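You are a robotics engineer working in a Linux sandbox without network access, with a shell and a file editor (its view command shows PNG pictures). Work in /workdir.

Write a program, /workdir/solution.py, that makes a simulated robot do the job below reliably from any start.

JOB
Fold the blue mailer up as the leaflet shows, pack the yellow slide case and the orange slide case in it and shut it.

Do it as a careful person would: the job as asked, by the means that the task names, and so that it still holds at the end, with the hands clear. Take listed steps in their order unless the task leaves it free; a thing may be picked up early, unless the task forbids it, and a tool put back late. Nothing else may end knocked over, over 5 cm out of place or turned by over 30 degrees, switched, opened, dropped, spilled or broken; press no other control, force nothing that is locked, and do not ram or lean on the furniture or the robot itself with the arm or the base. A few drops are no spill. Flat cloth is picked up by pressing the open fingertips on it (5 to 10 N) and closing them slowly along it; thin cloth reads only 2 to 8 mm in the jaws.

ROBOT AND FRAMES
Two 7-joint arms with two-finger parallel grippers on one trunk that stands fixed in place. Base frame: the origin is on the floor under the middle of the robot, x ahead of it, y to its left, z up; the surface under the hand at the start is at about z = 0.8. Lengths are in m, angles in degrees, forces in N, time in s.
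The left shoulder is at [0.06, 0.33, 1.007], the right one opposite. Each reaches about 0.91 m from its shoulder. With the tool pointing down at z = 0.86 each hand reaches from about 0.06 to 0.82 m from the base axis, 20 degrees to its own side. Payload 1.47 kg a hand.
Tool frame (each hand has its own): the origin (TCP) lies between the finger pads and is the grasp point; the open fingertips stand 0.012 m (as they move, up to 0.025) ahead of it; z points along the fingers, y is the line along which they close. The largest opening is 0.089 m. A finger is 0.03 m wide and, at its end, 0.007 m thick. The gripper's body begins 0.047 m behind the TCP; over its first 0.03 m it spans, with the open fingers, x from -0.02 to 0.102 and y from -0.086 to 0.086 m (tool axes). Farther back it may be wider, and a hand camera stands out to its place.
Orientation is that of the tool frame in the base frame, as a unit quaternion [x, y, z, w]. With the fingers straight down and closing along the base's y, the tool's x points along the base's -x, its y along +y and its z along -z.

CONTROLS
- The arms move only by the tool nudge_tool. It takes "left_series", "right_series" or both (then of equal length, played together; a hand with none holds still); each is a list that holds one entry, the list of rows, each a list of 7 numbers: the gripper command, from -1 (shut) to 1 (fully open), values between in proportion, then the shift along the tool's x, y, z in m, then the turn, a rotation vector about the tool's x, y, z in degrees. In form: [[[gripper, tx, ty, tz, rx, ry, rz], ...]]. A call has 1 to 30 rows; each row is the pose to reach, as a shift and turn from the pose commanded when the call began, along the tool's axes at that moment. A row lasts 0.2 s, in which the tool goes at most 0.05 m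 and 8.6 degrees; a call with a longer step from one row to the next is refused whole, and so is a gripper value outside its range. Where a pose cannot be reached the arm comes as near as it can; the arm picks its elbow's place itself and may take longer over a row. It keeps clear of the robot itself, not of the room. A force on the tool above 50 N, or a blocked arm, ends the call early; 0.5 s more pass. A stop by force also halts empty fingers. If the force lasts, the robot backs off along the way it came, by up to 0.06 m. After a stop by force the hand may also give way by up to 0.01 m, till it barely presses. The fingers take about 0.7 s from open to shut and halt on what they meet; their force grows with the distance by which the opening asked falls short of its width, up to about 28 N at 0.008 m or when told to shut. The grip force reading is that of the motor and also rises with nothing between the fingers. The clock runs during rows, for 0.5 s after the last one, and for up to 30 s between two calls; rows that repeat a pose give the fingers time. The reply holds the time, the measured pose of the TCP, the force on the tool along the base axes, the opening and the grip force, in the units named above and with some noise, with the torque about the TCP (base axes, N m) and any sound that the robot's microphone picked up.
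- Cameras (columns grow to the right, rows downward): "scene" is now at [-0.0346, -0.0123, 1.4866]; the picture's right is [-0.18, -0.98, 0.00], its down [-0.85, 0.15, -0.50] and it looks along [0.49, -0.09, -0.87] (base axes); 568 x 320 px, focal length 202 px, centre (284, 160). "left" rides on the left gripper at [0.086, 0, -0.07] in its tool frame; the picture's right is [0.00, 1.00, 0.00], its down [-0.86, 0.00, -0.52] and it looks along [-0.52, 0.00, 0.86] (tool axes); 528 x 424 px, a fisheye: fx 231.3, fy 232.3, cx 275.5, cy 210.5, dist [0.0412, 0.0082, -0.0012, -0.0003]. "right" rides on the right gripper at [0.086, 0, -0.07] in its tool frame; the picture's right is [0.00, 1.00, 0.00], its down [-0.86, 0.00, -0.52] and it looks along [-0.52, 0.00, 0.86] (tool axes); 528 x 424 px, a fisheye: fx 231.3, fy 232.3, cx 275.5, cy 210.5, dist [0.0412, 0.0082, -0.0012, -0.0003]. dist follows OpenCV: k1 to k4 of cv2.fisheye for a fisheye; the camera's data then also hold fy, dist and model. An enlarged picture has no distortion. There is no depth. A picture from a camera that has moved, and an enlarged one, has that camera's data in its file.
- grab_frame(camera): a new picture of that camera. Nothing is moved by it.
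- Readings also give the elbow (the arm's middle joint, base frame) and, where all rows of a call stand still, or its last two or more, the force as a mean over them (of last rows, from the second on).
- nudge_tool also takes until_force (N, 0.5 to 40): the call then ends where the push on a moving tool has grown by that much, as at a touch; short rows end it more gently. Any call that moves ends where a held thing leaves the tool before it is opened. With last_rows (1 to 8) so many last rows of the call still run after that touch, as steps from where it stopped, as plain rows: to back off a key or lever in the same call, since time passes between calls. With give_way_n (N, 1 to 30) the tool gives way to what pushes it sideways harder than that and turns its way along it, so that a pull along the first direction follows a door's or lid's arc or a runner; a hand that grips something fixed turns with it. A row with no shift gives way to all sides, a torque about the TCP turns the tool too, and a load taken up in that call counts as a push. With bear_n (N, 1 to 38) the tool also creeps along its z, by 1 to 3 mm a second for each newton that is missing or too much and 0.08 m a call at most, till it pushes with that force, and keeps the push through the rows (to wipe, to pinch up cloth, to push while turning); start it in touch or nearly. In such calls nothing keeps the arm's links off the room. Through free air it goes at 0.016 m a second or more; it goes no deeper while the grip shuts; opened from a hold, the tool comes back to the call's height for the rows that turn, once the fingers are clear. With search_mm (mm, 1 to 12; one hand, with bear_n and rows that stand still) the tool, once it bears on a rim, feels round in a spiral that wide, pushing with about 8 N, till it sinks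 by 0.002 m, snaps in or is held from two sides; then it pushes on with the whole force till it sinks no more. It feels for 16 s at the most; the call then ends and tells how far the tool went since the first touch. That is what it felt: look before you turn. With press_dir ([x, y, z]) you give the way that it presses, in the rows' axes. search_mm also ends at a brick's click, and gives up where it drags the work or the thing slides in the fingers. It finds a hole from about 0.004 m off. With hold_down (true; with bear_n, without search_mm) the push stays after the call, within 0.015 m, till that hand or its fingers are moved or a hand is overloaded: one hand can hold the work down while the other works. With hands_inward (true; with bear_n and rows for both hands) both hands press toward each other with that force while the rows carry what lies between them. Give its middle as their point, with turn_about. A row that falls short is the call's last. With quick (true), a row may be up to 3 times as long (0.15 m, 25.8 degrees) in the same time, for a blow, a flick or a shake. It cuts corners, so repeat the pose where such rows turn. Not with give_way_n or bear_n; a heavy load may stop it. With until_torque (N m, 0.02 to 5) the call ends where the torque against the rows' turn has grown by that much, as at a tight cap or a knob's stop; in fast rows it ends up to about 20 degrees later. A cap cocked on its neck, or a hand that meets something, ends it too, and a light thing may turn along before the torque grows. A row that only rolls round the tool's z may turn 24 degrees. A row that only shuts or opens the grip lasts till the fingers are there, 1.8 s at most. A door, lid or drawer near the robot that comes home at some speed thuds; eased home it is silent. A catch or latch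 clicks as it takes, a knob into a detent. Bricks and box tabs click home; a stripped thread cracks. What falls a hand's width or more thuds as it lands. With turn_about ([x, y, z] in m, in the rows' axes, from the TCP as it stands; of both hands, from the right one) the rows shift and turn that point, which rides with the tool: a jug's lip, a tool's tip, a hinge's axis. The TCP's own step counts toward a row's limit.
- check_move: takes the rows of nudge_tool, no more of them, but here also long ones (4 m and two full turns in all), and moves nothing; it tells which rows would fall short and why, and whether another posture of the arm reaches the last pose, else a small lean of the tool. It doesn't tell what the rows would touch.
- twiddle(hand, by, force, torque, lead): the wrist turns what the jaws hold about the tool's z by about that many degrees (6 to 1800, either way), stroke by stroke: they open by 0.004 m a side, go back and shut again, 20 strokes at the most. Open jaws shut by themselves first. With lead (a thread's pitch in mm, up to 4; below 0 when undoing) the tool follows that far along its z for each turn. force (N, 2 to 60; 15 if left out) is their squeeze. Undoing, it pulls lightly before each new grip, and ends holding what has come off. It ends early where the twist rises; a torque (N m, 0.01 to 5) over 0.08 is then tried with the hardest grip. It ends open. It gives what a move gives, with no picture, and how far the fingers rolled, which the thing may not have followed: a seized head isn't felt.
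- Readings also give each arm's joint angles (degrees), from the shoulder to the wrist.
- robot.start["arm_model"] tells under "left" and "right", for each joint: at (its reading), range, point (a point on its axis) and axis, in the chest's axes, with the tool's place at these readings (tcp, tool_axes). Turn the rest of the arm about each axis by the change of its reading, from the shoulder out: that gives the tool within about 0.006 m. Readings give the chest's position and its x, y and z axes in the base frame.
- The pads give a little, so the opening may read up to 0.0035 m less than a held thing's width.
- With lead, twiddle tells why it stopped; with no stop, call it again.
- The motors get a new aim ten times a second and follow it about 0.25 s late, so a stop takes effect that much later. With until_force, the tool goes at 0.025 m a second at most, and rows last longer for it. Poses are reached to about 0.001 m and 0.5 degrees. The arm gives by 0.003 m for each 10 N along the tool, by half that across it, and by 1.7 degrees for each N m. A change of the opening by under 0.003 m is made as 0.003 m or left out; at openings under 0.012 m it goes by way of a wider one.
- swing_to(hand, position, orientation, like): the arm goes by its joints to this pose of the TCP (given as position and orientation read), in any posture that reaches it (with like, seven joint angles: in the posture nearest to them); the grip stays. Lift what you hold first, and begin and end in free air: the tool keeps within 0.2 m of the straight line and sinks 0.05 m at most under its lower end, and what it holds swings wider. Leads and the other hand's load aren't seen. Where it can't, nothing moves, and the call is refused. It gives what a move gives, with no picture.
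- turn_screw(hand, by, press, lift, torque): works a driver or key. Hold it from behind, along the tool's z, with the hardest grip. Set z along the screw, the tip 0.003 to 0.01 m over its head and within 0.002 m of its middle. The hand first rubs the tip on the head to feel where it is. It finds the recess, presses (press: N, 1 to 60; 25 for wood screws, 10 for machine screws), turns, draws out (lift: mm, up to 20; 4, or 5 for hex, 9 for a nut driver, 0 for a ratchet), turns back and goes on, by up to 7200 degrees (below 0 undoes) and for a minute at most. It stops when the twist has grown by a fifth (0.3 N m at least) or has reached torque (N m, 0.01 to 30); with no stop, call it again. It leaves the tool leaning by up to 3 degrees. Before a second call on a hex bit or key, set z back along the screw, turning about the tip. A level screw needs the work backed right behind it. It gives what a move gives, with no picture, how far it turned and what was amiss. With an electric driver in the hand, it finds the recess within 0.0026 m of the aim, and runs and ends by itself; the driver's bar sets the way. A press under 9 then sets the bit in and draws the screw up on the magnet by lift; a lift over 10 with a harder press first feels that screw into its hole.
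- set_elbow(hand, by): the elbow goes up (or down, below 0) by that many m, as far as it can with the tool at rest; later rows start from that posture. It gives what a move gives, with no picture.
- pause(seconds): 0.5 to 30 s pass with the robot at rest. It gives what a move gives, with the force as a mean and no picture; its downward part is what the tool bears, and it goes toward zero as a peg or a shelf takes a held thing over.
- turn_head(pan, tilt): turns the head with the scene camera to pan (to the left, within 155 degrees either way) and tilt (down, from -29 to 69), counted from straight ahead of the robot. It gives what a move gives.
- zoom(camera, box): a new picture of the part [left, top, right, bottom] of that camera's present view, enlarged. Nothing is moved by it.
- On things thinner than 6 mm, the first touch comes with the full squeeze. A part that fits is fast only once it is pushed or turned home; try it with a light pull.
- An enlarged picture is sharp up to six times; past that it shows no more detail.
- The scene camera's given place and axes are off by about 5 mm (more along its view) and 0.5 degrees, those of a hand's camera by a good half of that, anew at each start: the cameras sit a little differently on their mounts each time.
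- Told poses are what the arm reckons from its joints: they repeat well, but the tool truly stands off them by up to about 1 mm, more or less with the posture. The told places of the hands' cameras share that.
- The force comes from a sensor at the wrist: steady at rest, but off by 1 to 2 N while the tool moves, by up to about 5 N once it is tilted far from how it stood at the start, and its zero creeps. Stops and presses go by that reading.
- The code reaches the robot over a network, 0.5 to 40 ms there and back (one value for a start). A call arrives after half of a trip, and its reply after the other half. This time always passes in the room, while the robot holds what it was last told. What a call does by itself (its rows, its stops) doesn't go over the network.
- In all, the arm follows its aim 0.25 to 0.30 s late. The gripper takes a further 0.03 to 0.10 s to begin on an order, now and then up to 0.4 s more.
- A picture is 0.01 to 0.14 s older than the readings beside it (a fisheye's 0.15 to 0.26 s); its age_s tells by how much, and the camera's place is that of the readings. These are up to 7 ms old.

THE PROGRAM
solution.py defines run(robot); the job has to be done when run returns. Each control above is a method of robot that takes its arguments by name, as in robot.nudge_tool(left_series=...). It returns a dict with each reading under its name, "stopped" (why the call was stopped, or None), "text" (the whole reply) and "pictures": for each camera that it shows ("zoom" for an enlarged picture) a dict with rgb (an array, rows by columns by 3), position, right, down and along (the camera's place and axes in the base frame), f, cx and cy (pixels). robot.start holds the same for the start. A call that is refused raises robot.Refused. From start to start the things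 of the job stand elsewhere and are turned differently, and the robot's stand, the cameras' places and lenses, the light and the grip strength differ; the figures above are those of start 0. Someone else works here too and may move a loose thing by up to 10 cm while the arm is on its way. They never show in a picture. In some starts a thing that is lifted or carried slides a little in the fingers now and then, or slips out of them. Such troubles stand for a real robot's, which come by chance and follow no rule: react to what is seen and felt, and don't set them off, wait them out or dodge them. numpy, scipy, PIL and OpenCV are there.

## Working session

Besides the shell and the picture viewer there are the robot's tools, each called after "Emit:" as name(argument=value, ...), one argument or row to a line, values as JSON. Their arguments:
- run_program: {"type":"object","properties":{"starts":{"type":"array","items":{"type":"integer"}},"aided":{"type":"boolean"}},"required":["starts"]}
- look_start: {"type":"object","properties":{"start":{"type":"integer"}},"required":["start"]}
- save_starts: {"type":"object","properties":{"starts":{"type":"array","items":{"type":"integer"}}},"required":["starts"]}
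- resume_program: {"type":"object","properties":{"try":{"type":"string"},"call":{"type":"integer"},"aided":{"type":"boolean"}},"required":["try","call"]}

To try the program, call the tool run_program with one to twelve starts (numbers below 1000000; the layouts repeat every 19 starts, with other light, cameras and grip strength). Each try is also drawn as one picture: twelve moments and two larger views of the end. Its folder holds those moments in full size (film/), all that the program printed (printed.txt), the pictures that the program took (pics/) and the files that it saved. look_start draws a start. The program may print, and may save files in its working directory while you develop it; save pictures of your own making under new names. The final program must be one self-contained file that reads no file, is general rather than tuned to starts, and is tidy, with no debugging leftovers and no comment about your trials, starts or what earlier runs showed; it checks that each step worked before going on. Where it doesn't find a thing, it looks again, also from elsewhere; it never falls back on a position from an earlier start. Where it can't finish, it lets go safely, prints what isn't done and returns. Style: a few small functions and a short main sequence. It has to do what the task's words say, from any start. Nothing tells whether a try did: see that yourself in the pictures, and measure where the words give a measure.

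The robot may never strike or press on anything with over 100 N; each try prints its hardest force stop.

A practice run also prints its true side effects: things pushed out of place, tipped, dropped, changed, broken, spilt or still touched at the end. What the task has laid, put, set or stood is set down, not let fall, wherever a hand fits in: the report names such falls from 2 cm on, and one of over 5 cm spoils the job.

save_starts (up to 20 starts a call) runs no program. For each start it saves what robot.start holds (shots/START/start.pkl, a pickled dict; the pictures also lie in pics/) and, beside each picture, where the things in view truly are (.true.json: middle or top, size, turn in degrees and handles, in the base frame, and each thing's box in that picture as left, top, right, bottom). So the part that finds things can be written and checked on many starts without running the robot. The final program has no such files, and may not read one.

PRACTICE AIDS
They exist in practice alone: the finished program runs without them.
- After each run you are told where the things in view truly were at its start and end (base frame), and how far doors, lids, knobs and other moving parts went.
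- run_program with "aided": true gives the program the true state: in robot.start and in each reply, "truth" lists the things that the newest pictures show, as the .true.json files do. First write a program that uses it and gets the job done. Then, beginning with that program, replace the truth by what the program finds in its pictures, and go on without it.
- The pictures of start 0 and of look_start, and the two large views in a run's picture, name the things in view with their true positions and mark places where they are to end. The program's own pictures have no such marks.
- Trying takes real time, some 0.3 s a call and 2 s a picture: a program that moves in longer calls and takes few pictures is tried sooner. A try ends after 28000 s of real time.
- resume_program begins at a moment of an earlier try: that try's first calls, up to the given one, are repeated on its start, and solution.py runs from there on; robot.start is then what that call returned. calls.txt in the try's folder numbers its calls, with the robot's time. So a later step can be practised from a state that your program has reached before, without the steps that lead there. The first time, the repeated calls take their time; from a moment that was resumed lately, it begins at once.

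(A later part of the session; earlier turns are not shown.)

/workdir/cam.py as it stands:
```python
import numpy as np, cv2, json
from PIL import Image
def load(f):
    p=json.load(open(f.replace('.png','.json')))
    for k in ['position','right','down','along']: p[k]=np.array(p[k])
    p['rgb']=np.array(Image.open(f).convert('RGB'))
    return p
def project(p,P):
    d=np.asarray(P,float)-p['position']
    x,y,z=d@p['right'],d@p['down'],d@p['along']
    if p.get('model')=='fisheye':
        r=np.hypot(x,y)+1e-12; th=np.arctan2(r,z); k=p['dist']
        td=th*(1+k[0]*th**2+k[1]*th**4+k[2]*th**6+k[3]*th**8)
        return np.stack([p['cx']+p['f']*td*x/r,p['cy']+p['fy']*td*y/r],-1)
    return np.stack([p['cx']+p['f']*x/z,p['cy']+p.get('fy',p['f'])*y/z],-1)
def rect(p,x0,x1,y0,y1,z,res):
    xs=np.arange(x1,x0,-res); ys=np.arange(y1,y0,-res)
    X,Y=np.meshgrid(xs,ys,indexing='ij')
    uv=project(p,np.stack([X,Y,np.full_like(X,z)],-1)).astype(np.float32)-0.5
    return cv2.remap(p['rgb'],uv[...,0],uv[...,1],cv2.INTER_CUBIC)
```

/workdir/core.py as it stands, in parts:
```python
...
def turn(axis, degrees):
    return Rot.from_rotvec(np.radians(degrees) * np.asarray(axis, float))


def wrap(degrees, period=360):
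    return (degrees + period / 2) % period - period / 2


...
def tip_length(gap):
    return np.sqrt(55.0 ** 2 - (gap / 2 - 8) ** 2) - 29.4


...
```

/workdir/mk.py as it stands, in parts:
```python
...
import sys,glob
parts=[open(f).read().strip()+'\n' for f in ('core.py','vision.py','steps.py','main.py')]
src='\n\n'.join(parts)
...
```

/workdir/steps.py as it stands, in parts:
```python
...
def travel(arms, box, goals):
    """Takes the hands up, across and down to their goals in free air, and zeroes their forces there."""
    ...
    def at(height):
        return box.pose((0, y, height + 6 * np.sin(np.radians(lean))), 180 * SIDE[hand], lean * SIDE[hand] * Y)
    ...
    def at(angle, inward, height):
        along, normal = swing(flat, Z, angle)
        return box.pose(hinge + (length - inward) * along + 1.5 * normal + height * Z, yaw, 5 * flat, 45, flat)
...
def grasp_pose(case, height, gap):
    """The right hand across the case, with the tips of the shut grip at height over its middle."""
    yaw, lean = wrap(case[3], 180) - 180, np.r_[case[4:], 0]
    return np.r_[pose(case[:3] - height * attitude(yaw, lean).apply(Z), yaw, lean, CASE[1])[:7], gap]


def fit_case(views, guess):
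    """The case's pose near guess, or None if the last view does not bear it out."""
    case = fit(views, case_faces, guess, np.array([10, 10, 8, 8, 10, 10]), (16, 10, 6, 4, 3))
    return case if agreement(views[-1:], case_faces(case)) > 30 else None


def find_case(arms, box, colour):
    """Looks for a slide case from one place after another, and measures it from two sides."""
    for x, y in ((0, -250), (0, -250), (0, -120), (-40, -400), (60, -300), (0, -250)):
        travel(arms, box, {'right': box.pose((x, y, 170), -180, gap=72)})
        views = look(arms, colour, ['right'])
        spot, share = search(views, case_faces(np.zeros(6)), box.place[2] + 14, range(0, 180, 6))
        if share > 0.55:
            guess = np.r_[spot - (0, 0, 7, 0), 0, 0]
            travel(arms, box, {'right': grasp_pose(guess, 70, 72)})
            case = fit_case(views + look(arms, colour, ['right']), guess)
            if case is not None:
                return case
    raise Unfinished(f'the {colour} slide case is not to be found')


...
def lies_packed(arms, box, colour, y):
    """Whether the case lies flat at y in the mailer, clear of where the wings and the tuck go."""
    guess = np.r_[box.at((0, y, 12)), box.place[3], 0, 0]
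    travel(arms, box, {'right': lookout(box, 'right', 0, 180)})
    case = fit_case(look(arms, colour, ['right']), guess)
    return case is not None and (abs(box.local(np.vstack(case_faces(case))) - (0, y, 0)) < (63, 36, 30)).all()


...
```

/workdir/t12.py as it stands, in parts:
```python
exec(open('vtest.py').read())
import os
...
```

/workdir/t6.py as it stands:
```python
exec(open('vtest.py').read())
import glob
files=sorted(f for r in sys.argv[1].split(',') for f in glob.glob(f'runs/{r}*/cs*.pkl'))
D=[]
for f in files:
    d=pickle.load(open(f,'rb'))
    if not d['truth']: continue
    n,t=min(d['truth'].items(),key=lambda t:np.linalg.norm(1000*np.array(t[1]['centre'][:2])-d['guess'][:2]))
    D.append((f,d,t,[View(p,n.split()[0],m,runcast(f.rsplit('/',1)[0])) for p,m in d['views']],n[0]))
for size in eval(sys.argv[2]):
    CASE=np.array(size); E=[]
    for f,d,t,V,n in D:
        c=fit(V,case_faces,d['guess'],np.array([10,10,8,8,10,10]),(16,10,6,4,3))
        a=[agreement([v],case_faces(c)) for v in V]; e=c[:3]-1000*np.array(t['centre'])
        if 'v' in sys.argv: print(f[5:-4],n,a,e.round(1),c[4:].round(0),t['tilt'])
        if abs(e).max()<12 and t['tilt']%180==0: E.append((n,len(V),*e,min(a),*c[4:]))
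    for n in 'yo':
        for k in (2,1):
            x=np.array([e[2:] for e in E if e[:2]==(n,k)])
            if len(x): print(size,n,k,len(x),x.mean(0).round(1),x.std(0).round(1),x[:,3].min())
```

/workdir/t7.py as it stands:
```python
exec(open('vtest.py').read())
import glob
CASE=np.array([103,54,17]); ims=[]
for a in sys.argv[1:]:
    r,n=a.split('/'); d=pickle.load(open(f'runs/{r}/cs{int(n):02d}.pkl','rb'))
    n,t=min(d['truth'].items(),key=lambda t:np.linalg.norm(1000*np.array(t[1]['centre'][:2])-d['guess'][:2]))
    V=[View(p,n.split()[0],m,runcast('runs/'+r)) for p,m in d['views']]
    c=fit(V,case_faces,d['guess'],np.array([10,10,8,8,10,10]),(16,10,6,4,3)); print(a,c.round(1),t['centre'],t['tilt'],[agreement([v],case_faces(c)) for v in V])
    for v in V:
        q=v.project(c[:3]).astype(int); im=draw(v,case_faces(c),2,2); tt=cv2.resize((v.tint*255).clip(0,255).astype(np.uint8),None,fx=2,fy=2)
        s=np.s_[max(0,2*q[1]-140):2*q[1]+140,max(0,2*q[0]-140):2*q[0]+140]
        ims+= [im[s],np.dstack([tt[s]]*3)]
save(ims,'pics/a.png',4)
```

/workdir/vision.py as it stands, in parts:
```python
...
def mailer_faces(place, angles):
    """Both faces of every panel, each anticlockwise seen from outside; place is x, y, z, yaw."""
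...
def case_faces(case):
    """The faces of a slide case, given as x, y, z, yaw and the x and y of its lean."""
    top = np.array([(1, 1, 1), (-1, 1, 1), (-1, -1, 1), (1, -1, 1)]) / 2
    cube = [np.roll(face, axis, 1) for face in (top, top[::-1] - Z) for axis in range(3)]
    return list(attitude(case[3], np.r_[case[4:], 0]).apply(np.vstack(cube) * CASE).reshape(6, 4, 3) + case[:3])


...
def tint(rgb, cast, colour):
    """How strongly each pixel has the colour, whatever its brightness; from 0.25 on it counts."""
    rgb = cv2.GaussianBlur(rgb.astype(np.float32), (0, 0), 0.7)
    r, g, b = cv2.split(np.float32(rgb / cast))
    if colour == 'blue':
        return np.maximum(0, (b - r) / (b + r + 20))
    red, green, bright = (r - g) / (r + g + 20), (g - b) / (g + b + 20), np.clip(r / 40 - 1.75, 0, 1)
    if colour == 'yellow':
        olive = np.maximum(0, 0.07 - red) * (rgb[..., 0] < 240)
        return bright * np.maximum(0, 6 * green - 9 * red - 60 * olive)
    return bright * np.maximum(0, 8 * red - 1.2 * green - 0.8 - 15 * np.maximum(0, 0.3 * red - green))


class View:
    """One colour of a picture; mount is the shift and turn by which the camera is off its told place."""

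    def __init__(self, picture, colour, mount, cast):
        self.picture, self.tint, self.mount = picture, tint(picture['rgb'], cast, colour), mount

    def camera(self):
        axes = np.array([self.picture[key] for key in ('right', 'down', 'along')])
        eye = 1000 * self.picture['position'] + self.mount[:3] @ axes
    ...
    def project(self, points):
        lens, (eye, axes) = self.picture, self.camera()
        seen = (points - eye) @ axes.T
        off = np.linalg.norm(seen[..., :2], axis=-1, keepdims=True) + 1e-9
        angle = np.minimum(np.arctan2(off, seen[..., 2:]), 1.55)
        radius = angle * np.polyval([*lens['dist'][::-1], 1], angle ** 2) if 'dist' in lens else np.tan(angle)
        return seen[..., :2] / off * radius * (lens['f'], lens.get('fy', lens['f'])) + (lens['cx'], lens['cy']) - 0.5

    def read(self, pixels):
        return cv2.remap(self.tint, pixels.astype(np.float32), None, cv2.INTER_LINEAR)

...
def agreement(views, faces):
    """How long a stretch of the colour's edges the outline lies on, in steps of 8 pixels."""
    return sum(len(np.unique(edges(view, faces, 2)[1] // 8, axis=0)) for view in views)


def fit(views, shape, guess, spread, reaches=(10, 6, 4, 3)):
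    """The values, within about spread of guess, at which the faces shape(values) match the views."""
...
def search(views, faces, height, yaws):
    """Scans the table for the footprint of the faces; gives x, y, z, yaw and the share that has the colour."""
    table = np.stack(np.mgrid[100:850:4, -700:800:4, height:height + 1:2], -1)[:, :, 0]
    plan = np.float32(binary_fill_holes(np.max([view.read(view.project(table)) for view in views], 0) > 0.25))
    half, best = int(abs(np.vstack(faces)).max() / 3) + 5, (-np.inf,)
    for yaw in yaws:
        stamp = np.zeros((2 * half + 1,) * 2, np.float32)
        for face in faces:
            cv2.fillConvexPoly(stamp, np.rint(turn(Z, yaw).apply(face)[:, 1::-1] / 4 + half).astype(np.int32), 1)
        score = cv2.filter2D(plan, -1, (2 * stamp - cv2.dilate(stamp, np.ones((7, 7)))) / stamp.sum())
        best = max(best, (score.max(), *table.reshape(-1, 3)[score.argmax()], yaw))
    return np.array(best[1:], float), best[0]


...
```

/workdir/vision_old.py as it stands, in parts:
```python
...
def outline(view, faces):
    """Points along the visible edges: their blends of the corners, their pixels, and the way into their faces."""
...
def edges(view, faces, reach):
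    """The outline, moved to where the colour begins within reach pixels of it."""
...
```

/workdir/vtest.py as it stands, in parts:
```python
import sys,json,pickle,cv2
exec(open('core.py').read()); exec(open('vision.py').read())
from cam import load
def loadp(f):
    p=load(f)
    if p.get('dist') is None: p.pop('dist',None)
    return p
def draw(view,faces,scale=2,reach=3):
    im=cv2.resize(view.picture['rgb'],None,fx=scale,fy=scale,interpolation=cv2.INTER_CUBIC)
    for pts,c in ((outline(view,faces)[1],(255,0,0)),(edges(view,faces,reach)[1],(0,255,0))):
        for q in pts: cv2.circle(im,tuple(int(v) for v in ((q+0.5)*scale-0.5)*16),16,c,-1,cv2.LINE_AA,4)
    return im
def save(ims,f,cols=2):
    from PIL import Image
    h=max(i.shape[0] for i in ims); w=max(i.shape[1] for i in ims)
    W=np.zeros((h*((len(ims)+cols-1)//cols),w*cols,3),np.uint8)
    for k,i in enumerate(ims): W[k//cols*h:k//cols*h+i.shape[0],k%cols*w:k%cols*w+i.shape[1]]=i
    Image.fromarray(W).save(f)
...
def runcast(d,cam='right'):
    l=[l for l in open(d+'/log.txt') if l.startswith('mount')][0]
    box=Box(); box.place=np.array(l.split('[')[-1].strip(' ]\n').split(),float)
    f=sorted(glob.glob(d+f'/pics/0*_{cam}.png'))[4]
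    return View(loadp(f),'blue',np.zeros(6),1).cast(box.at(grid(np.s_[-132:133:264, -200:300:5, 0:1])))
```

View /workdir/pics/a.png

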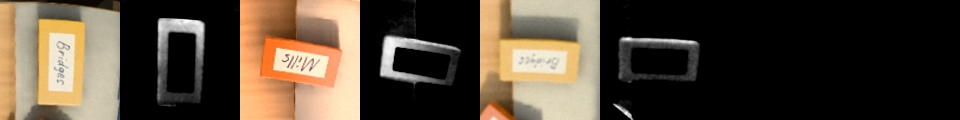

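```bash
cd /workdir && python - <<'EOF'
s=open('vision.py').read()
s=s.replace("""    plan = np.float32(binary_fill_holes(np.max([view.read(view.project(table)) for view in views], 0) > 0.25))
""","""    plan = np.max([view.read(view.project(table)) for view in views], 0)
    plan = cv2.morphologyEx(np.clip(4 * plan - 0.4, 0, 1), cv2.MORPH_CLOSE, np.ones((10, 10)))
""")
open('vision_try.py','w').write(s)
EOF
sed "s/exec(open('vtest.py').read())/exec(open('vtest.py').read().replace('vision.py','vision_try.py'))/" t12.py > t12b.py; python t12b.py
```

```text
2 [1.01 1.02 0.97] yellow FP 0.30
10 [0.98 1.01 1.  ] orange 0.91 12
13 [0.99 1.03 0.97] yellow FP 1.21 yellow 0.82 22
18 [1.   1.04 0.96] yellow FP 0.90
26 [1.18 0.98 0.84] yellow FP 7.07
38 [0.97 1.02 1.01] orange 0.91 12
40 [1.03 1.03 0.94] yellow 0.51 2
51 [1.05 0.99 0.96] orange FP 0.68
57 [0.97 1.04 0.99] yellow FP 0.35
```

```bash
cd /workdir && mv vision_try.py vision.py && sed -i '/binary_fill_holes/d' core.py && cat > t13.py <<'EOF'
exec(open('vtest.py').read())
import os
R=[]
for s in range(59):
    V=[View(loadp(f'shots/{s}/pics/000_{c}.png'),'blue',np.zeros(6),1) for c in ('left','right','scene')]
    t=json.load(open(f'shots/{s}/pics/000_scene.true.json')); t=t['things'] if isinstance(t,dict) else t
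    m={a['name']:a for a in t}['blue mailer']
    place,share=search(V,mailer_faces(np.zeros(4),{}),815,range(-30,31,3))
    R.append((s,share,np.linalg.norm(place[:2]-1000*np.array(m['centre'][:2])),place[3]))
R=np.array(R); print(R[np.argsort(R[:,1])[:5]].round(2)); print(R[np.argsort(-R[:,2])[:5]].round(2))
EOF
python t13.py; python t6.py 039_start38,039_start56,039_start21 "[(103,54,17)]" v; grep -n "case\|cs[0-9]" runs/039_start38/log.txt | head -40
```

```text
[[53.    0.9   6.32  0.  ]
 [13.    0.9   8.25  0.  ]
 [39.    0.91  7.07  0.  ]
 [47.    0.92  8.    0.  ]
 [19.    0.93  8.49  0.  ]]
[[12.    0.94 14.42  0.  ]
 [38.    0.93 14.14  0.  ]
 [20.    0.96 11.4   0.  ]
 [37.    0.95 11.31  0.  ]
 [17.    0.95 10.3   0.  ]]
039_start21/cs02 y [38, 57] [-1.3 -0.6 -0.9] [1. 1.] 0
039_start21/cs12 y [41] [ 0.5 -0.2 -0.6] [ 1. -1.] 0
039_start21/cs14 o [37, 45] [-0.5  0.2  2.2] [ -4. -11.] 13
039_start21/cs23 o [42] [0.4 0.6 2.9] [-1.  4.] 0
039_start38/cs02 y [28, 57] [ 1.2  0.9 -1. ] [-0. -0.] 0
039_start38/cs12 y [39] [ 1.2  0.7 -1.9] [ 1. -1.] 0
039_start38/cs14 o [35, 41] [ 1.4  0.6 -3.5] [-7.  2.] 18
039_start38/cs23 o [41] [-0.2  0.8 -0.8] [0. 4.] 0
039_start56/cs02 y [30, 49] [-1.3 -0.3 -5.9] [ 0. -7.] 25
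039_start56/cs12 y [39] [ 0.1 -0.4 -2.9] [ 1. -1.] 0
039_start56/cs14 o [40, 49] [ 0.1 -0.3  1.6] [-0. -2.] 0
039_start56/cs23 o [39] [ 0.6 -1.  -0.6] [2. 0.] 0
(103, 54, 17) y 2 2 [-0.1  0.2 -0.9 33.   0.3  0.5] [1.3 0.8 0.  5.  0.4 0.5] 28.0
(103, 54, 17) y 1 3 [ 0.6  0.  -1.8 39.7  1.2 -0.7] [0.4 0.5 1.  0.9 0.2 0.1] 39.0
(103, 54, 17) o 2 1 [ 0.1 -0.3  1.6 40.  -0.2 -2.3] [0. 0. 0. 0. 0. 0.] 40.0
(103, 54, 17) o 1 3 [ 0.3  0.1  0.5 40.7  0.3  2.8] [0.3 0.8 1.7 1.2 0.9 1.7] 39.0
5:== pack the yellow slide case 21.6 [ 15 -36   0 152   0  64 105] [ 37   0  12 139   0  40 139]
7:   cs2 [ 262.4 -239.1  824.1   -0.    -2.3    0.1] [34, 56] err [0.4 0.9 0.1] -0.0 tilt 0
9:      case 3 y [ 0.  1. 16.] 0 0
11:      case 4 y [-0.  1. -1.] 0 0
13:      case 5 y [-0. -0. -1.] 0 0
15:      case 6 y [ 0.  0. -1.] 0 2
17:      case 7 y [-0.  0. -1.] 0 2
19:      case 8 y [-0. -0. -1.] 0 2
21:      case 9 y [ 0.  0. -1.] 0 1
23:      case 10 y [ 0. -0.  0.] 0 0
25:      case 11 y [ 1. -1. 22.] 0 0
26:   cs12 [333.6  61.5 826.   -0.1   1.   -0.7] [40] err [ 1.6  0.5 -1. ] -0.1 tilt 0
27:== pack the orange slide case 58.1 [ 15 -36   0 152   0  64 105] [ 42  -4  10 125   1  59  52]
29:   cs14 [ 397.2 -298.5  819.1   23.8   -7.2    1. ] [36, 42] err [ 1.2  0.5 -3.9] -0.2 tilt 18
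31:      case 15 o [-1.  0. 12.] 0 18
33:      case 16 o [-1.  0. -5.] 0 18
35:      case 17 o [-1. -0. -5.] -1 19
37:      case 18 o [-1. -0. -6.] -1 21
39:      case 19 o [-1. -0. -5.] 0 21
41:      case 20 o [-1.  0. -6.] 0 21
43:      case 21 o [-1.  0.  3.] 0 0
45:      case 22 o [-1.  1. 28.] 0 0
46:   cs23 [332.5  -3.6 827.5  -0.2   0.8   0.3] [42] err [2.5 1.4 0.5] -0.2 tilt 0
```

```bash
cd /workdir && python t7.py 039_start56/2 039_start38/14
```

```text
039_start56/2 [ 4.237e+02 -1.563e+02  8.141e+02  3.000e-01  3.000e-01 -7.000e+00] [0.425, -0.156, 0.82] 25 [30, 49]
039_start38/14 [ 397.4 -298.4  819.5   23.8   -7.2    1.6] [0.396, -0.299, 0.823] 18 [35, 41]
```

View /workdir/pics/a.png

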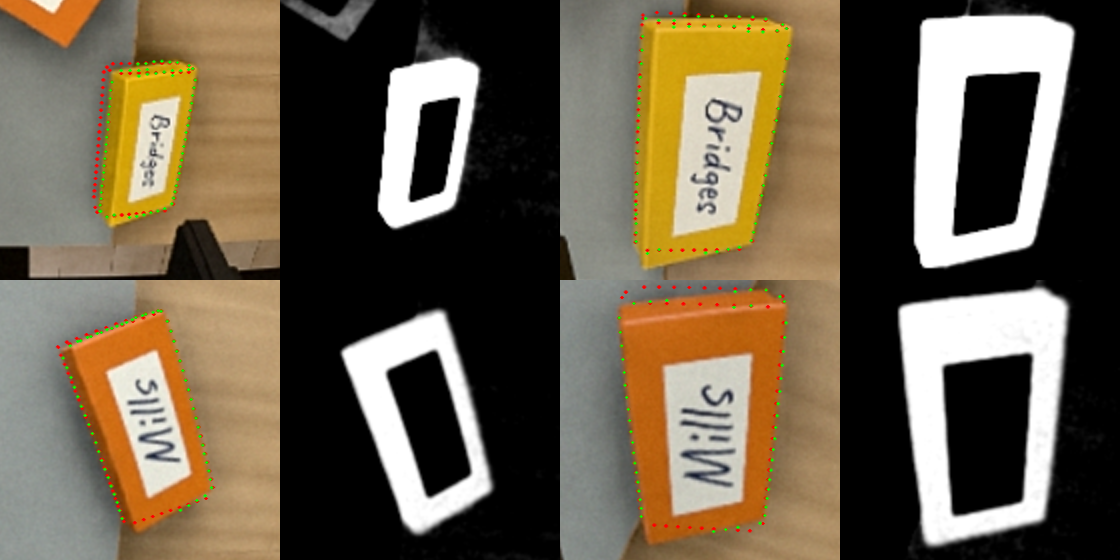

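```bash
cd /workdir && cat > t6.py <<'EOF'
exec(open('vtest.py').read())
import time
src=open('steps.py').read(); exec(src[src.index('def fit_case'):src.index('def find_case')])
files=sorted(f for r in sys.argv[1].split(',') for f in glob.glob(f'runs/{r}*/cs*.pkl'))
E=[]; t0=time.process_time()
for f in files:
    d=pickle.load(open(f,'rb'))
    if not d['truth']: continue
    n,t=min(d['truth'].items(),key=lambda t:np.linalg.norm(1000*np.array(t[1]['centre'][:2])-d['guess'][:2]))
    V=[View(p,n.split()[0],m,runcast(f.rsplit('/',1)[0])) for p,m in d['views']]
    c=fit_case(V,d['guess'])
    if c is None: print(f[5:-4],n[0],len(V),'None',(d['guess'][:3]-1000*np.array(t['centre'])).round()); continue
    a=[agreement([v],case_faces(c)) for v in V]; e=c[:3]-1000*np.array(t['centre']); tilt=np.hypot(*c[4:])
    if 'v' in sys.argv or t['tilt'] or tilt>5 or abs(e).max()>4: print(f[5:-4],n[0],a,e.round(1),c[4:].round(0),t['tilt'])
    if abs(e).max()<12 and t['tilt']%180==0: E.append((n[0],len(V),*e,min(a),*c[4:]))
for n in 'yo':
    for k in (2,1):
        x=np.array([e[2:] for e in E if e[:2]==(n,k)])
        if len(x): print(n,k,len(x),x.mean(0).round(1),x.std(0).round(1),x[:,3].min())
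print((time.process_time()-t0)/len(files))
EOF
python - <<'EOF'
s=open('steps.py').read()
a=s.index("def fit_case("); b=s.index('def find_case')
s=s[:a]+'''def fit_case(views, guess):
    """The case's pose near guess, lying flat or propped on an edge, or None if the last view does not bear it out."""
    leans = [(0, 0)] + [turn(Z, guess[3] + yaw).apply(20 * X)[:2] for yaw in range(0, 360, 90)]
    fits = [fit(views, case_faces, np.r_[guess, lean], np.array([10, 10, 8, 8, 10, 10]), (14, 8, 5, 3)) for lean in leans]
    case = max(fits, key=lambda case: agreement(views, case_faces(case)) - np.hypot(*case[4:]) / 4)
    return case if agreement(views[-1:], case_faces(case)) > 30 else None


'''+s[b:]
s=s.replace("guess = np.r_[spot - (0, 0, 7, 0), 0, 0]\n            travel(arms, box, {'right': grasp_pose(guess, 70, 72)})","guess = spot - (0, 0, 7, 0)\n            travel(arms, box, {'right': grasp_pose(np.r_[guess, 0, 0], 70, 72)})")
s=s.replace("guess = np.r_[box.at((0, y, 12)), box.place[3], 0, 0]","guess = np.r_[box.at((0, y, 12)), box.place[3]]")
open('steps.py','w').write(s)
EOF
sed -i "s/fit_case(V,d\['guess'\])/fit_case(V,d['guess'][:4])/" t6.py; python t6.py 038,039
```

```text
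038_start10/cs22 y [42] [-1.8  0.1 -2.5] [-4. -4.] 0
038_start10/cs25 o 1 None [  3.  19. -16.]
038_start10/cs27 o 2 None [ -6.  13. -21.]
038_start10/cs28 o 2 None [ -6.   9. -21.]
038_start10/cs29 o 2 None [ -2.   9. -21.]
038_start10/cs30 o 2 None [ -6.  13. -21.]
038_start10/cs31 o 2 None [ -6.   9. -21.]
038_start12/cs22 y [45] [-17.7  10.4 -53.3] [ 6. 35.] 53
038_start12/cs24 y 2 None [-17.  50. -24.]
038_start16/cs22 y [45] [-2.  -0.  -3.8] [ 1. -6.] 0
038_start5/cs27 o 1 None [-1. 50.  3.]
038_start5/cs29 o [37, 49] [-1.1  0.7 -0.8] [ 0. -1.] 180
038_start5/cs30 o 1 None [ 38.   7. -24.]
038_start5/cs32 o [34, 51] [-1.3 -0.   0.1] [29.  2.] 152
038_start5/cs33 o [48] [-0.1 -0.8 -2. ] [5. 2.] 180
038_start5/cs35 o [38, 53] [-1.  -0.5  0.6] [0. 1.] 180
038_start5/cs37 o [34, 58] [-0.4 -0.3  0.3] [0. 1.] 180
038_start5/cs38 o [43] [ 0.   0.6 -0.7] [4. 1.] 180
038_start5/cs40 o [35, 58] [-1.2  0.3  0.4] [0. 2.] 180
038_start5/cs41 o [44] [-1.1 -0.5 -2.6] [3. 2.] 180
039_start20/cs02 y [38, 45] [-0.2 -1.   1.2] [-6. -0.] 0
039_start21/cs14 o [38, 46] [-0.4  0.1  1.9] [ -4. -10.] 13
039_start38/cs14 o [39, 53] [0.6 0.8 1.2] [ -0. -15.] 18
039_start56/cs02 y [30, 49] [-1.3 -0.4 -6.1] [ 0. -7.] 25
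039_start56/cs12 y [44] [-2.   0.1 -4.3] [-1. -3.] 0
y 2 21 [-0.3 -0.3 -0.4 33.8 -0.8 -0.1] [0.9 0.8 0.8 3.5 1.6 1. ] 28.0
y 1 16 [-0.   0.2 -1.5 41.4  0.1 -1.5] [1.6 0.5 1.8 1.7 1.2 1.5] 39.0
o 2 23 [ 0.  -0.2  1.3 37.6 -0.5  0.7] [0.7 0.7 0.9 2.2 1.6 1.2] 34.0
o 1 17 [ 0.7 -0.   0.5 42.3  1.   1.4] [1.3 0.7 2.  2.1 1.9 1.6] 39.0
0.34701192705494505
```

```bash
cd /workdir && cat > t14.py <<'EOF'
exec(open('vtest.py').read())
d=pickle.load(open('runs/039_start56/sv01.pkl','rb'))
V=[View(p,'blue',m,1) for p,m in d['views']]
F=mailer_faces(d['before'][0],{})
sizes=np.cumsum([0]+[len(f) for f in F])
for v in V:
    for name,(b,_,inw) in (('outline',outline(v,F)),('edges',edges(v,F,3))):
        k=np.searchsorted(sizes,b.argmax(1),side='right')-1
        print(name,'top',(k%2==0).sum(),'bottom',(k%2==1).sum())
d=pickle.load(open('runs/039_start56/cs02.pkl','rb'))
V=[View(p,'yellow',m,runcast('runs/039_start56')) for p,m in d['views']]
t=d['truth']['yellow slide case']; c=np.r_[1000*np.array(t['centre']),0,0,-25]
print([agreement([v],case_faces(c)) for v in V], d['guess'])
for r in ((14,8,5,3),(8,5,3),(4,3)):
    f=fit(V,case_faces,c,np.array([10,10,8,8,10,10]),r); print(r,f.round(1),[agreement([v],case_faces(f)) for v in V])
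EOF
python t14.py; grep -n "slant" vision_old.py old/* 2>/dev/null | head
```

```text
outline top 912 bottom 42
edges top 281 bottom 10
outline top 912 bottom 44
edges top 282 bottom 10
[37, 41] [ 428.         -156.          821.38492856    6.            0.
    0.        ]
(14, 8, 5, 3) [ 4.237e+02 -1.563e+02  8.143e+02  3.000e-01  5.000e-01 -7.600e+00] [30, 49]
(8, 5, 3) [ 4.238e+02 -1.580e+02  8.162e+02 -3.000e-01  2.100e+00 -2.390e+01] [39, 64]
(4, 3) [ 4.240e+02 -1.580e+02  8.167e+02 -2.000e-01  1.800e+00 -2.500e+01] [40, 64]
```

```bash
cd /workdir && python - <<'EOF'
s=open('steps.py').read()
a=s.index("def fit_case("); b=s.index('def find_case')
s=s[:a]+'''def fit_case(views, guess):
    """The case's pose near guess, lying flat or propped on an edge, or None if the last view does not bear it out."""
    spread = np.array([10, 10, 8, 8, 10, 10])
    x, y, _, yaw, *_ = flat = fit(views, case_faces, np.r_[guess, 0, 0], spread, (14, 8, 5, 3))
    propped = [fit(views, case_faces, np.r_[x, y, guess[2], yaw, turn(Z, yaw + side).apply(20 * X)[:2]], spread, (7, 5, 3))
               for side in range(0, 360, 90)]
    case = max([flat] + propped, key=lambda case: agreement(views, case_faces(case)) - np.hypot(*case[4:]) / 4)
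    return case if agreement(views[-1:], case_faces(case)) > 30 else None


'''+s[b:]
open('steps.py','w').write(s)
EOF
python t6.py 038,039
```

```text
038_start10/cs21 y [41, 47] [ 0.7 -1.2  1.4] [-7.  1.] 0
038_start10/cs25 o 1 None [  3.  19. -16.]
038_start10/cs27 o 2 None [ -6.  13. -21.]
038_start10/cs28 o 2 None [ -6.   9. -21.]
038_start10/cs29 o 2 None [ -2.   9. -21.]
038_start10/cs30 o 2 None [ -6.  13. -21.]
038_start10/cs31 o 2 None [ -6.   9. -21.]
038_start12/cs22 y [37] [ -7.7  -1.5 -19.5] [ 3. 32.] 53
038_start12/cs24 y 2 None [-17.  50. -24.]
038_start5/cs27 o 1 None [-1. 50.  3.]
038_start5/cs29 o [37, 49] [-1.   0.6 -0.1] [-1.  2.] 180
038_start5/cs30 o 1 None [ 38.   7. -24.]
038_start5/cs32 o [33, 50] [-1.4  0.   0.1] [29.  2.] 152
038_start5/cs33 o [48] [-0.1 -0.9 -1.9] [5. 3.] 180
038_start5/cs35 o [38, 53] [-1.  -0.5  0.6] [0. 1.] 180
038_start5/cs37 o [34, 58] [-0.4 -0.3  0.3] [0. 2.] 180
038_start5/cs38 o [43] [-1.8  0.1 -1.6] [2. 2.] 180
038_start5/cs40 o [35, 57] [-1.2  0.3  0.3] [1. 2.] 180
038_start5/cs41 o [43] [-1.1 -0.6 -3.8] [5. 3.] 180
039_start21/cs14 o [37, 45] [-0.4  0.1  2.2] [-4. -9.] 13
039_start36/cs23 o [43] [ 0.3 -0.8 -0.1] [-1.  6.] 0
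039_start38/cs12 y [42] [ 0.   1.6 -4.3] [ 3. -4.] 0
039_start38/cs14 o [38, 54] [0.4 0.7 1.1] [ -1. -15.] 18
039_start56/cs02 y [33, 48] [-2.2 -0.3 -5.8] [ 1. -7.] 25
y 2 21 [-0.2 -0.2 -0.4 34.  -0.9  0.2] [0.9 0.7 0.9 3.6 1.8 1.1] 28.0
y 1 16 [ 0.4  0.2 -1.3 41.1  0.7 -1.3] [1.4 0.7 1.8 1.8 0.9 1.3] 38.0
o 2 23 [ 0.1 -0.2  1.4 37.7 -0.5  0.8] [0.7 0.7 0.9 1.8 1.5 1.3] 34.0
o 1 17 [ 0.6 -0.1  0.4 42.4  0.8  1.5] [1.4 0.7 2.2 2.1 1.9 1.8] 39.0
0.28384703194505495
```

```bash
cd /workdir && python - <<'EOF'
s=open('vision.py').read()
a=s.index("    if colour == 'yellow':"); b=s.index('class View')
s=s[:a]+'''    if colour == 'yellow':
        hue = 6 * green - 9 * red - 60 * np.maximum(0, 0.07 - red) * (rgb[..., 0] < 240)
    else:
        hue = 8 * red - 1.2 * green - 0.8 - 15 * np.maximum(0, 0.3 * red - green)
    return cv2.morphologyEx(bright * np.maximum(0, hue), cv2.MORPH_CLOSE, np.ones((45, 45)))  # This covers the label.


'''+s[b:]
s=s.replace("""    plan = np.max([view.read(view.project(table)) for view in views], 0)
    plan = cv2.morphologyEx(np.clip(4 * plan - 0.4, 0, 1), cv2.MORPH_CLOSE, np.ones((10, 10)))
""","""    plan = np.clip(4 * np.max([view.read(view.project(table)) for view in views], 0) - 0.4, 0, 1)
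""")
open('vision.py','w').write(s)
EOF
python t6.py 038,039; python t12.py; python t7.py 039_start56/2 039_start38/14 2>&1 | tail -3
```

```text
038_start10/cs25 o 1 None [  3.  19. -16.]
038_start10/cs27 o 2 None [ -6.  13. -21.]
038_start10/cs28 o 2 None [ -6.   9. -21.]
038_start10/cs29 o 2 None [ -2.   9. -21.]
038_start10/cs30 o 2 None [ -6.  13. -21.]
038_start10/cs31 o 2 None [ -6.   9. -21.]
038_start12/cs22 y [37] [ -7.7  -0.9 -22.6] [ 3. 31.] 53
038_start12/cs24 y 2 None [-17.  50. -24.]
038_start5/cs24 y [42] [-2.3  0.6 -0.1] [-3. -4.] 0
038_start5/cs27 o 1 None [-1. 50.  3.]
038_start5/cs29 o [35, 48] [-1.2  0.7 -0.8] [ 0. -1.] 180
038_start5/cs30 o 1 None [ 38.   7. -24.]
038_start5/cs32 o [29, 51] [-1.5  0.1  0.3] [28.  0.] 152
038_start5/cs33 o [47] [ 0.3 -0.6 -0.8] [4. 1.] 180
038_start5/cs35 o [29, 53] [ 0.1 -0.4 -0.3] [ 4. -3.] 180
038_start5/cs37 o [23, 55] [-0.6 -0.2 -0.6] [ 3. -2.] 180
038_start5/cs38 o [43] [-1.7 -0.2 -2.3] [2. 4.] 180
038_start5/cs40 o [27, 52] [-1.2  0.5 -0.6] [ 3. -2.] 180
038_start5/cs41 o [43] [-1.3 -0.8 -3. ] [1. 5.] 180
039_start21/cs14 o [35, 46] [-0.4 -0.   1.9] [ -5. -10.] 13
039_start38/cs14 o [39, 45] [0.1 0.7 1.7] [ -1. -18.] 18
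039_start56/cs02 y [34, 45] [-4.5 -0.4 -6.1] [-1. -7.] 25
039_start56/cs12 y [43] [-2.2  0.1 -4.3] [-1. -2.] 0
y 2 21 [-0.5 -0.3 -0.3 32.3 -1.5 -0.1] [0.8 0.8 0.7 3.2 1.6 0.8] 29.0
y 1 16 [-0.8  0.3 -1.7 42.9 -1.  -1.7] [1.6 0.6 1.4 2.7 1.6 1.2] 39.0
o 2 23 [-0.  -0.2  1.2 36.  -0.5  0.2] [0.6 0.7 1.1 4.2 1.9 1.5] 23.0
o 1 17 [ 0.6 -0.1  0.6 42.1  0.1  1.5] [1.4 0.7 2.1 1.7 2.2 1.8] 39.0
0.28961335730769233
0 [0.99 1.01 0.99] yellow FP 0.96
2 [1.01 1.02 0.97] yellow FP 1.23
9 [1.02 1.03 0.95] yellow FP 0.62
11 [0.94 1.03 1.03] yellow 0.86 22
12 [1.08 1.04 0.88] yellow FP 0.52
13 [0.99 1.03 0.97] yellow FP 2.12 yellow 0.76 18
18 [1.   1.04 0.96] yellow FP 1.70
19 [0.93 1.01 1.06] yellow FP 0.33
21 [1.01 1.01 0.98] yellow FP 0.49
22 [1.   1.03 0.96] yellow FP 0.30
23 [1.06 1.01 0.93] yellow FP 0.77
26 [1.18 0.98 0.84] yellow FP 23.02
27 [1.02 1.   0.98] yellow FP 0.28
32 [1.06 1.02 0.92] yellow 0.83 14
33 [1.04 1.01 0.95] yellow FP 0.27
40 [1.03 1.03 0.94] yellow 0.57 5
41 [1.   1.02 0.98] yellow FP 2.33
42 [1.03 1.02 0.95] yellow FP 1.37
51 [1.05 0.99 0.96] yellow FP 1.13 orange FP 1.41
57 [0.97 1.04 0.99] yellow FP 1.09
039_start56/2 [ 424.2 -156.3  814.4   -0.     1.9   -7.5] [0.425, -0.156, 0.82] 25 [29, 45]
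039_start38/14 [ 397.4 -298.4  819.4   23.8   -7.2    1.6] [0.396, -0.299, 0.823] 18 [35, 38]
```

```bash
cd /workdir && python - <<'EOF'
s=open('vision.py').read()
s=s.replace("""    return cv2.morphologyEx(bright * np.maximum(0, hue), cv2.MORPH_CLOSE, np.ones((45, 45)))  # This covers the label.
""","""    return bright * np.maximum(0, hue)
""")
s=s.replace("""    plan = np.clip(4 * np.max([view.read(view.project(table)) for view in views], 0) - 0.4, 0, 1)
""","""    plan = np.max([view.read(view.project(table)) for view in views], 0)
    plan = cv2.morphologyEx(np.clip(4 * plan - 0.4, 0, 1), cv2.MORPH_CLOSE, np.ones((10, 10)))
""")
open('vision.py','w').write(s)
EOF
cat > t14.py <<'EOF'
exec(open('vtest.py').read())
np.set_printoptions(suppress=True)
d=pickle.load(open('runs/039_start56/cs02.pkl','rb'))
V=[View(p,'yellow',m,runcast('runs/039_start56')) for p,m in d['views']]
sp=np.array([10,10,8,8,10,10])
for g in ([423.7,-156.3,821.4,0,0,-20],[423.7,-156.3,816,0,0,-20],[423.7,-156.3,818,0,0,-25],[428,-156,821.4,6,0,-20]):
  for r in ((8,5,3),(5,4,3),(14,8,5,3)):
    f=fit(V,case_faces,np.array(g),sp,r); print(g,r,f.round(1),[agreement([v],case_faces(f)) for v in V])
c=np.array([424,-158,816.7,0,1.8,-25]); ims=[]
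for v in V:
    q=v.project(c[:3]).astype(int); im=draw(v,case_faces(c),3,7)
    ims+=[im[max(0,3*q[1]-220):3*q[1]+220,max(0,3*q[0]-160):3*q[0]+160]]
save(ims,'pics/a.png',4)
EOF
python t14.py
```

```text
[423.7, -156.3, 821.4, 0, 0, -20] (8, 5, 3) [ 423.5 -156.3  814.3    0.2    0.8   -7.4] [30, 49]
[423.7, -156.3, 821.4, 0, 0, -20] (5, 4, 3) [ 423.9 -158.   816.7   -0.3    1.8  -24.9] [40, 65]
[423.7, -156.3, 821.4, 0, 0, -20] (14, 8, 5, 3) [ 423.7 -156.3  814.3    0.3    0.5   -7.6] [30, 48]
[423.7, -156.3, 816, 0, 0, -20] (8, 5, 3) [ 423.7 -156.3  814.2    0.3    0.5   -7.5] [30, 49]
[423.7, -156.3, 816, 0, 0, -20] (5, 4, 3) [ 423.9 -158.   816.4   -0.2    2.   -24.5] [40, 64]
[423.7, -156.3, 816, 0, 0, -20] (14, 8, 5, 3) [ 423.7 -156.3  814.2    0.3    0.7   -7.5] [30, 49]
[423.7, -156.3, 818, 0, 0, -25] (8, 5, 3) [ 423.7 -158.   816.1   -0.3    2.1  -23.9] [39, 63]
[423.7, -156.3, 818, 0, 0, -25] (5, 4, 3) [ 424.  -158.   816.7   -0.3    1.9  -25.1] [40, 64]
[423.7, -156.3, 818, 0, 0, -25] (14, 8, 5, 3) [ 423.7 -156.2  814.4    0.3    0.5   -7.7] [30, 49]
[428, -156, 821.4, 6, 0, -20] (8, 5, 3) [ 424.1 -156.3  814.5    0.2    1.    -7.5] [28, 47]
[428, -156, 821.4, 6, 0, -20] (5, 4, 3) [ 424.  -158.   816.5   -0.     2.1  -24.1] [40, 65]
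[428, -156, 821.4, 6, 0, -20] (14, 8, 5, 3) [ 423.8 -156.2  814.5    0.3    0.7   -7.9] [30, 50]
```

View /workdir/pics/a.png

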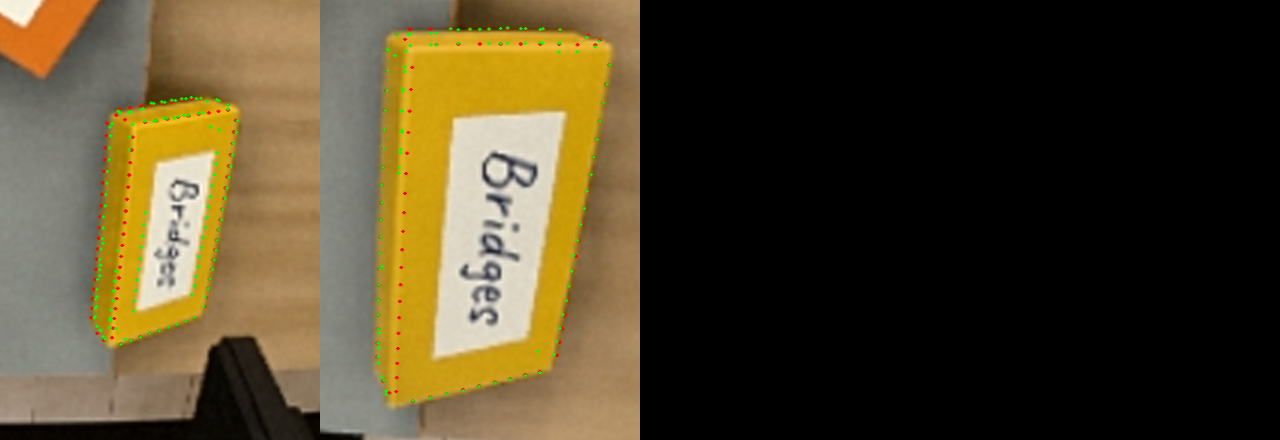

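```bash
cd /workdir && sed -i 's/spread, (7, 5, 3))/spread, (5, 4, 3))/' steps.py && python t6.py 038,039 | grep -v "_start5/\|None"; ls runs/039_start38/ih* | head -3
```

```text
038_start10/cs21 y [40, 47] [ 0.7 -1.2  1.4] [-7.  1.] 0
038_start12/cs22 y [40] [ -9.   -0.5 -23.8] [ 3. 30.] 53
038_start16/cs22 y [45] [-2.3  0.  -4. ] [ 1. -6.] 0
038_start7/cs22 y [44] [-4.   1.6 -6.7] [2. 1.] 0
039_start20/cs02 y [38, 45] [-0.1 -0.9  1.2] [-6. -1.] 0
039_start21/cs14 o [37, 44] [-0.3  0.1  2.2] [-5. -8.] 13
039_start38/cs14 o [39, 53] [0.6 0.8 1.3] [ -0. -15.] 18
039_start56/cs02 y [40, 65] [-1.1 -2.  -3.3] [  2. -25.] 25
y 2 21 [-0.3 -0.3 -0.3 34.4 -1.2 -0.2] [1.  0.7 0.9 3.4 2.  0.9] 29.0
y 1 16 [ 0.3  0.2 -1.5 41.1  0.8 -1.1] [1.6 0.7 2.1 1.8 0.7 1.4] 38.0
o 2 23 [ 0.1 -0.3  1.4 37.6 -0.7  0.8] [0.7 0.7 0.9 1.8 1.1 1.3] 34.0
o 1 17 [ 0.8 -0.   0.6 42.1  0.9  1.2] [1.4 0.7 2.1 2.1 1.9 1.5] 39.0
0.25914064430769235
runs/039_start38/ih03.pkl
runs/039_start38/ih04.pkl
runs/039_start38/ih05.pkl
```

```bash
cd /workdir && sed -i 's|np.hypot(\*case\[4:\]) / 4|np.hypot(*case[4:]) / 2|' steps.py && cat > t15.py <<'EOF'
exec(open('vtest.py').read())
np.set_printoptions(suppress=True)
for f in sorted(glob.glob('runs/039*/ih*.pkl')):
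    d=pickle.load(open(f,'rb')); hand=d['hand']
    n,t=min(d['truth'].items(),key=lambda t:np.linalg.norm(1000*np.array(t[1]['centre'])-hand[:3]))
    c=1000*np.array(t['centre'])
    if c[2]<870 or abs(wrap(hand[3],180))>3: continue
    V=[View(p,n.split()[0],m,runcast(f.rsplit('/',1)[0])) for p,m in d['views']]
    spot,share=search(V,case_faces(np.zeros(6)),hand[2]-tip_length(54)+7,[hand[3]])
    print(f[5:-4],n[0],(spot[:3]-c).round(),round(share,2),t['tilt'])
EOF
python t15.py
```

```text
039_start20/ih07 y [3. 1. 8.] 0.9 4
039_start20/ih19 o [4. 1. 9.] 0.87 3
039_start21/ih07 y [3. 5. 6.] 0.9 2
039_start21/ih19 o [6. 4. 9.] 0.88 5
039_start25/ih07 y [3. 5. 6.] 0.93 2
039_start25/ih18 o [2. 3. 8.] 0.93 2
039_start25/ih19 o [4. 4. 8.] 0.86 2
039_start32/ih06 y [3. 2. 8.] 0.88 1
039_start32/ih07 y [0. 4. 7.] 0.88 1
039_start32/ih19 o [7. 4. 8.] 0.91 4
039_start34/ih07 y [4. 4. 7.] 0.91 1
039_start34/ih30 o [0. 3. 7.] 0.87 2
039_start34/ih31 o [2. 5. 7.] 0.93 2
039_start36/ih06 y [3. 3. 5.] 0.96 0
039_start36/ih07 y [1. 2. 5.] 0.9 1
039_start36/ih19 o [2. 2. 7.] 0.87 3
039_start38/ih06 y [-2.  4.  6.] 0.86 2
039_start38/ih07 y [2. 5. 6.] 0.91 2
039_start38/ih19 o [7. 4. 2.] 0.84 21
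039_start46/ih06 y [3. 5. 8.] 0.88 3
039_start46/ih07 y [0. 2. 7.] 0.87 3
039_start46/ih19 o [5. 1. 9.] 0.89 4
039_start56/ih06 y [8. 5. 1.] 0.86 20
039_start56/ih07 y [3. 4. 1.] 0.92 20
039_start56/ih19 o [2. 1. 8.] 0.89 3
```

```bash
cd /workdir && sed -i 's/np.ones((10, 10))/np.ones((11, 11))/' vision.py && python t15.py | awk '{printf "%s%s", $0, (NR%2?"   |   ":"\n")}'; echo; python t12.py | grep -v "FP [0-9.]*$"
```

```text
039_start20/ih07 y [-1. -3.  8.] 0.9 4   |   039_start20/ih19 o [ 0. -3.  9.] 0.87 3
039_start21/ih07 y [-1.  1.  6.] 0.9 2   |   039_start21/ih19 o [2. 0. 9.] 0.89 5
039_start25/ih07 y [-1.  1.  6.] 0.93 2   |   039_start25/ih18 o [-2. -1.  8.] 0.93 2
039_start25/ih19 o [0. 0. 8.] 0.87 2   |   039_start32/ih06 y [-1. -2.  8.] 0.88 1
039_start32/ih07 y [-4.  0.  7.] 0.88 1   |   039_start32/ih19 o [3. 0. 8.] 0.91 4
039_start34/ih07 y [0. 0. 7.] 0.91 1   |   039_start34/ih30 o [-4. -1.  7.] 0.87 2
039_start34/ih31 o [-2.  1.  7.] 0.93 2   |   039_start36/ih06 y [-1. -1.  5.] 0.96 0
039_start36/ih07 y [-3. -2.  5.] 0.9 1   |   039_start36/ih19 o [-2. -2.  7.] 0.87 3
039_start38/ih06 y [-6.  0.  6.] 0.86 2   |   039_start38/ih07 y [-2.  1.  6.] 0.91 2
039_start38/ih19 o [3. 0. 2.] 0.84 21   |   039_start46/ih06 y [-1.  1.  8.] 0.88 3
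039_start46/ih07 y [-4. -2.  7.] 0.87 3   |   039_start46/ih19 o [ 1. -3.  9.] 0.89 4
039_start56/ih06 y [4. 1. 1.] 0.85 20   |   039_start56/ih07 y [-1.  0.  1.] 0.92 20
039_start56/ih19 o [-2. -3.  8.] 0.89 3   |   
13 [0.99 1.03 0.97] yellow FP 1.21 yellow 0.82 18
40 [1.03 1.03 0.94] yellow 0.51 5
```

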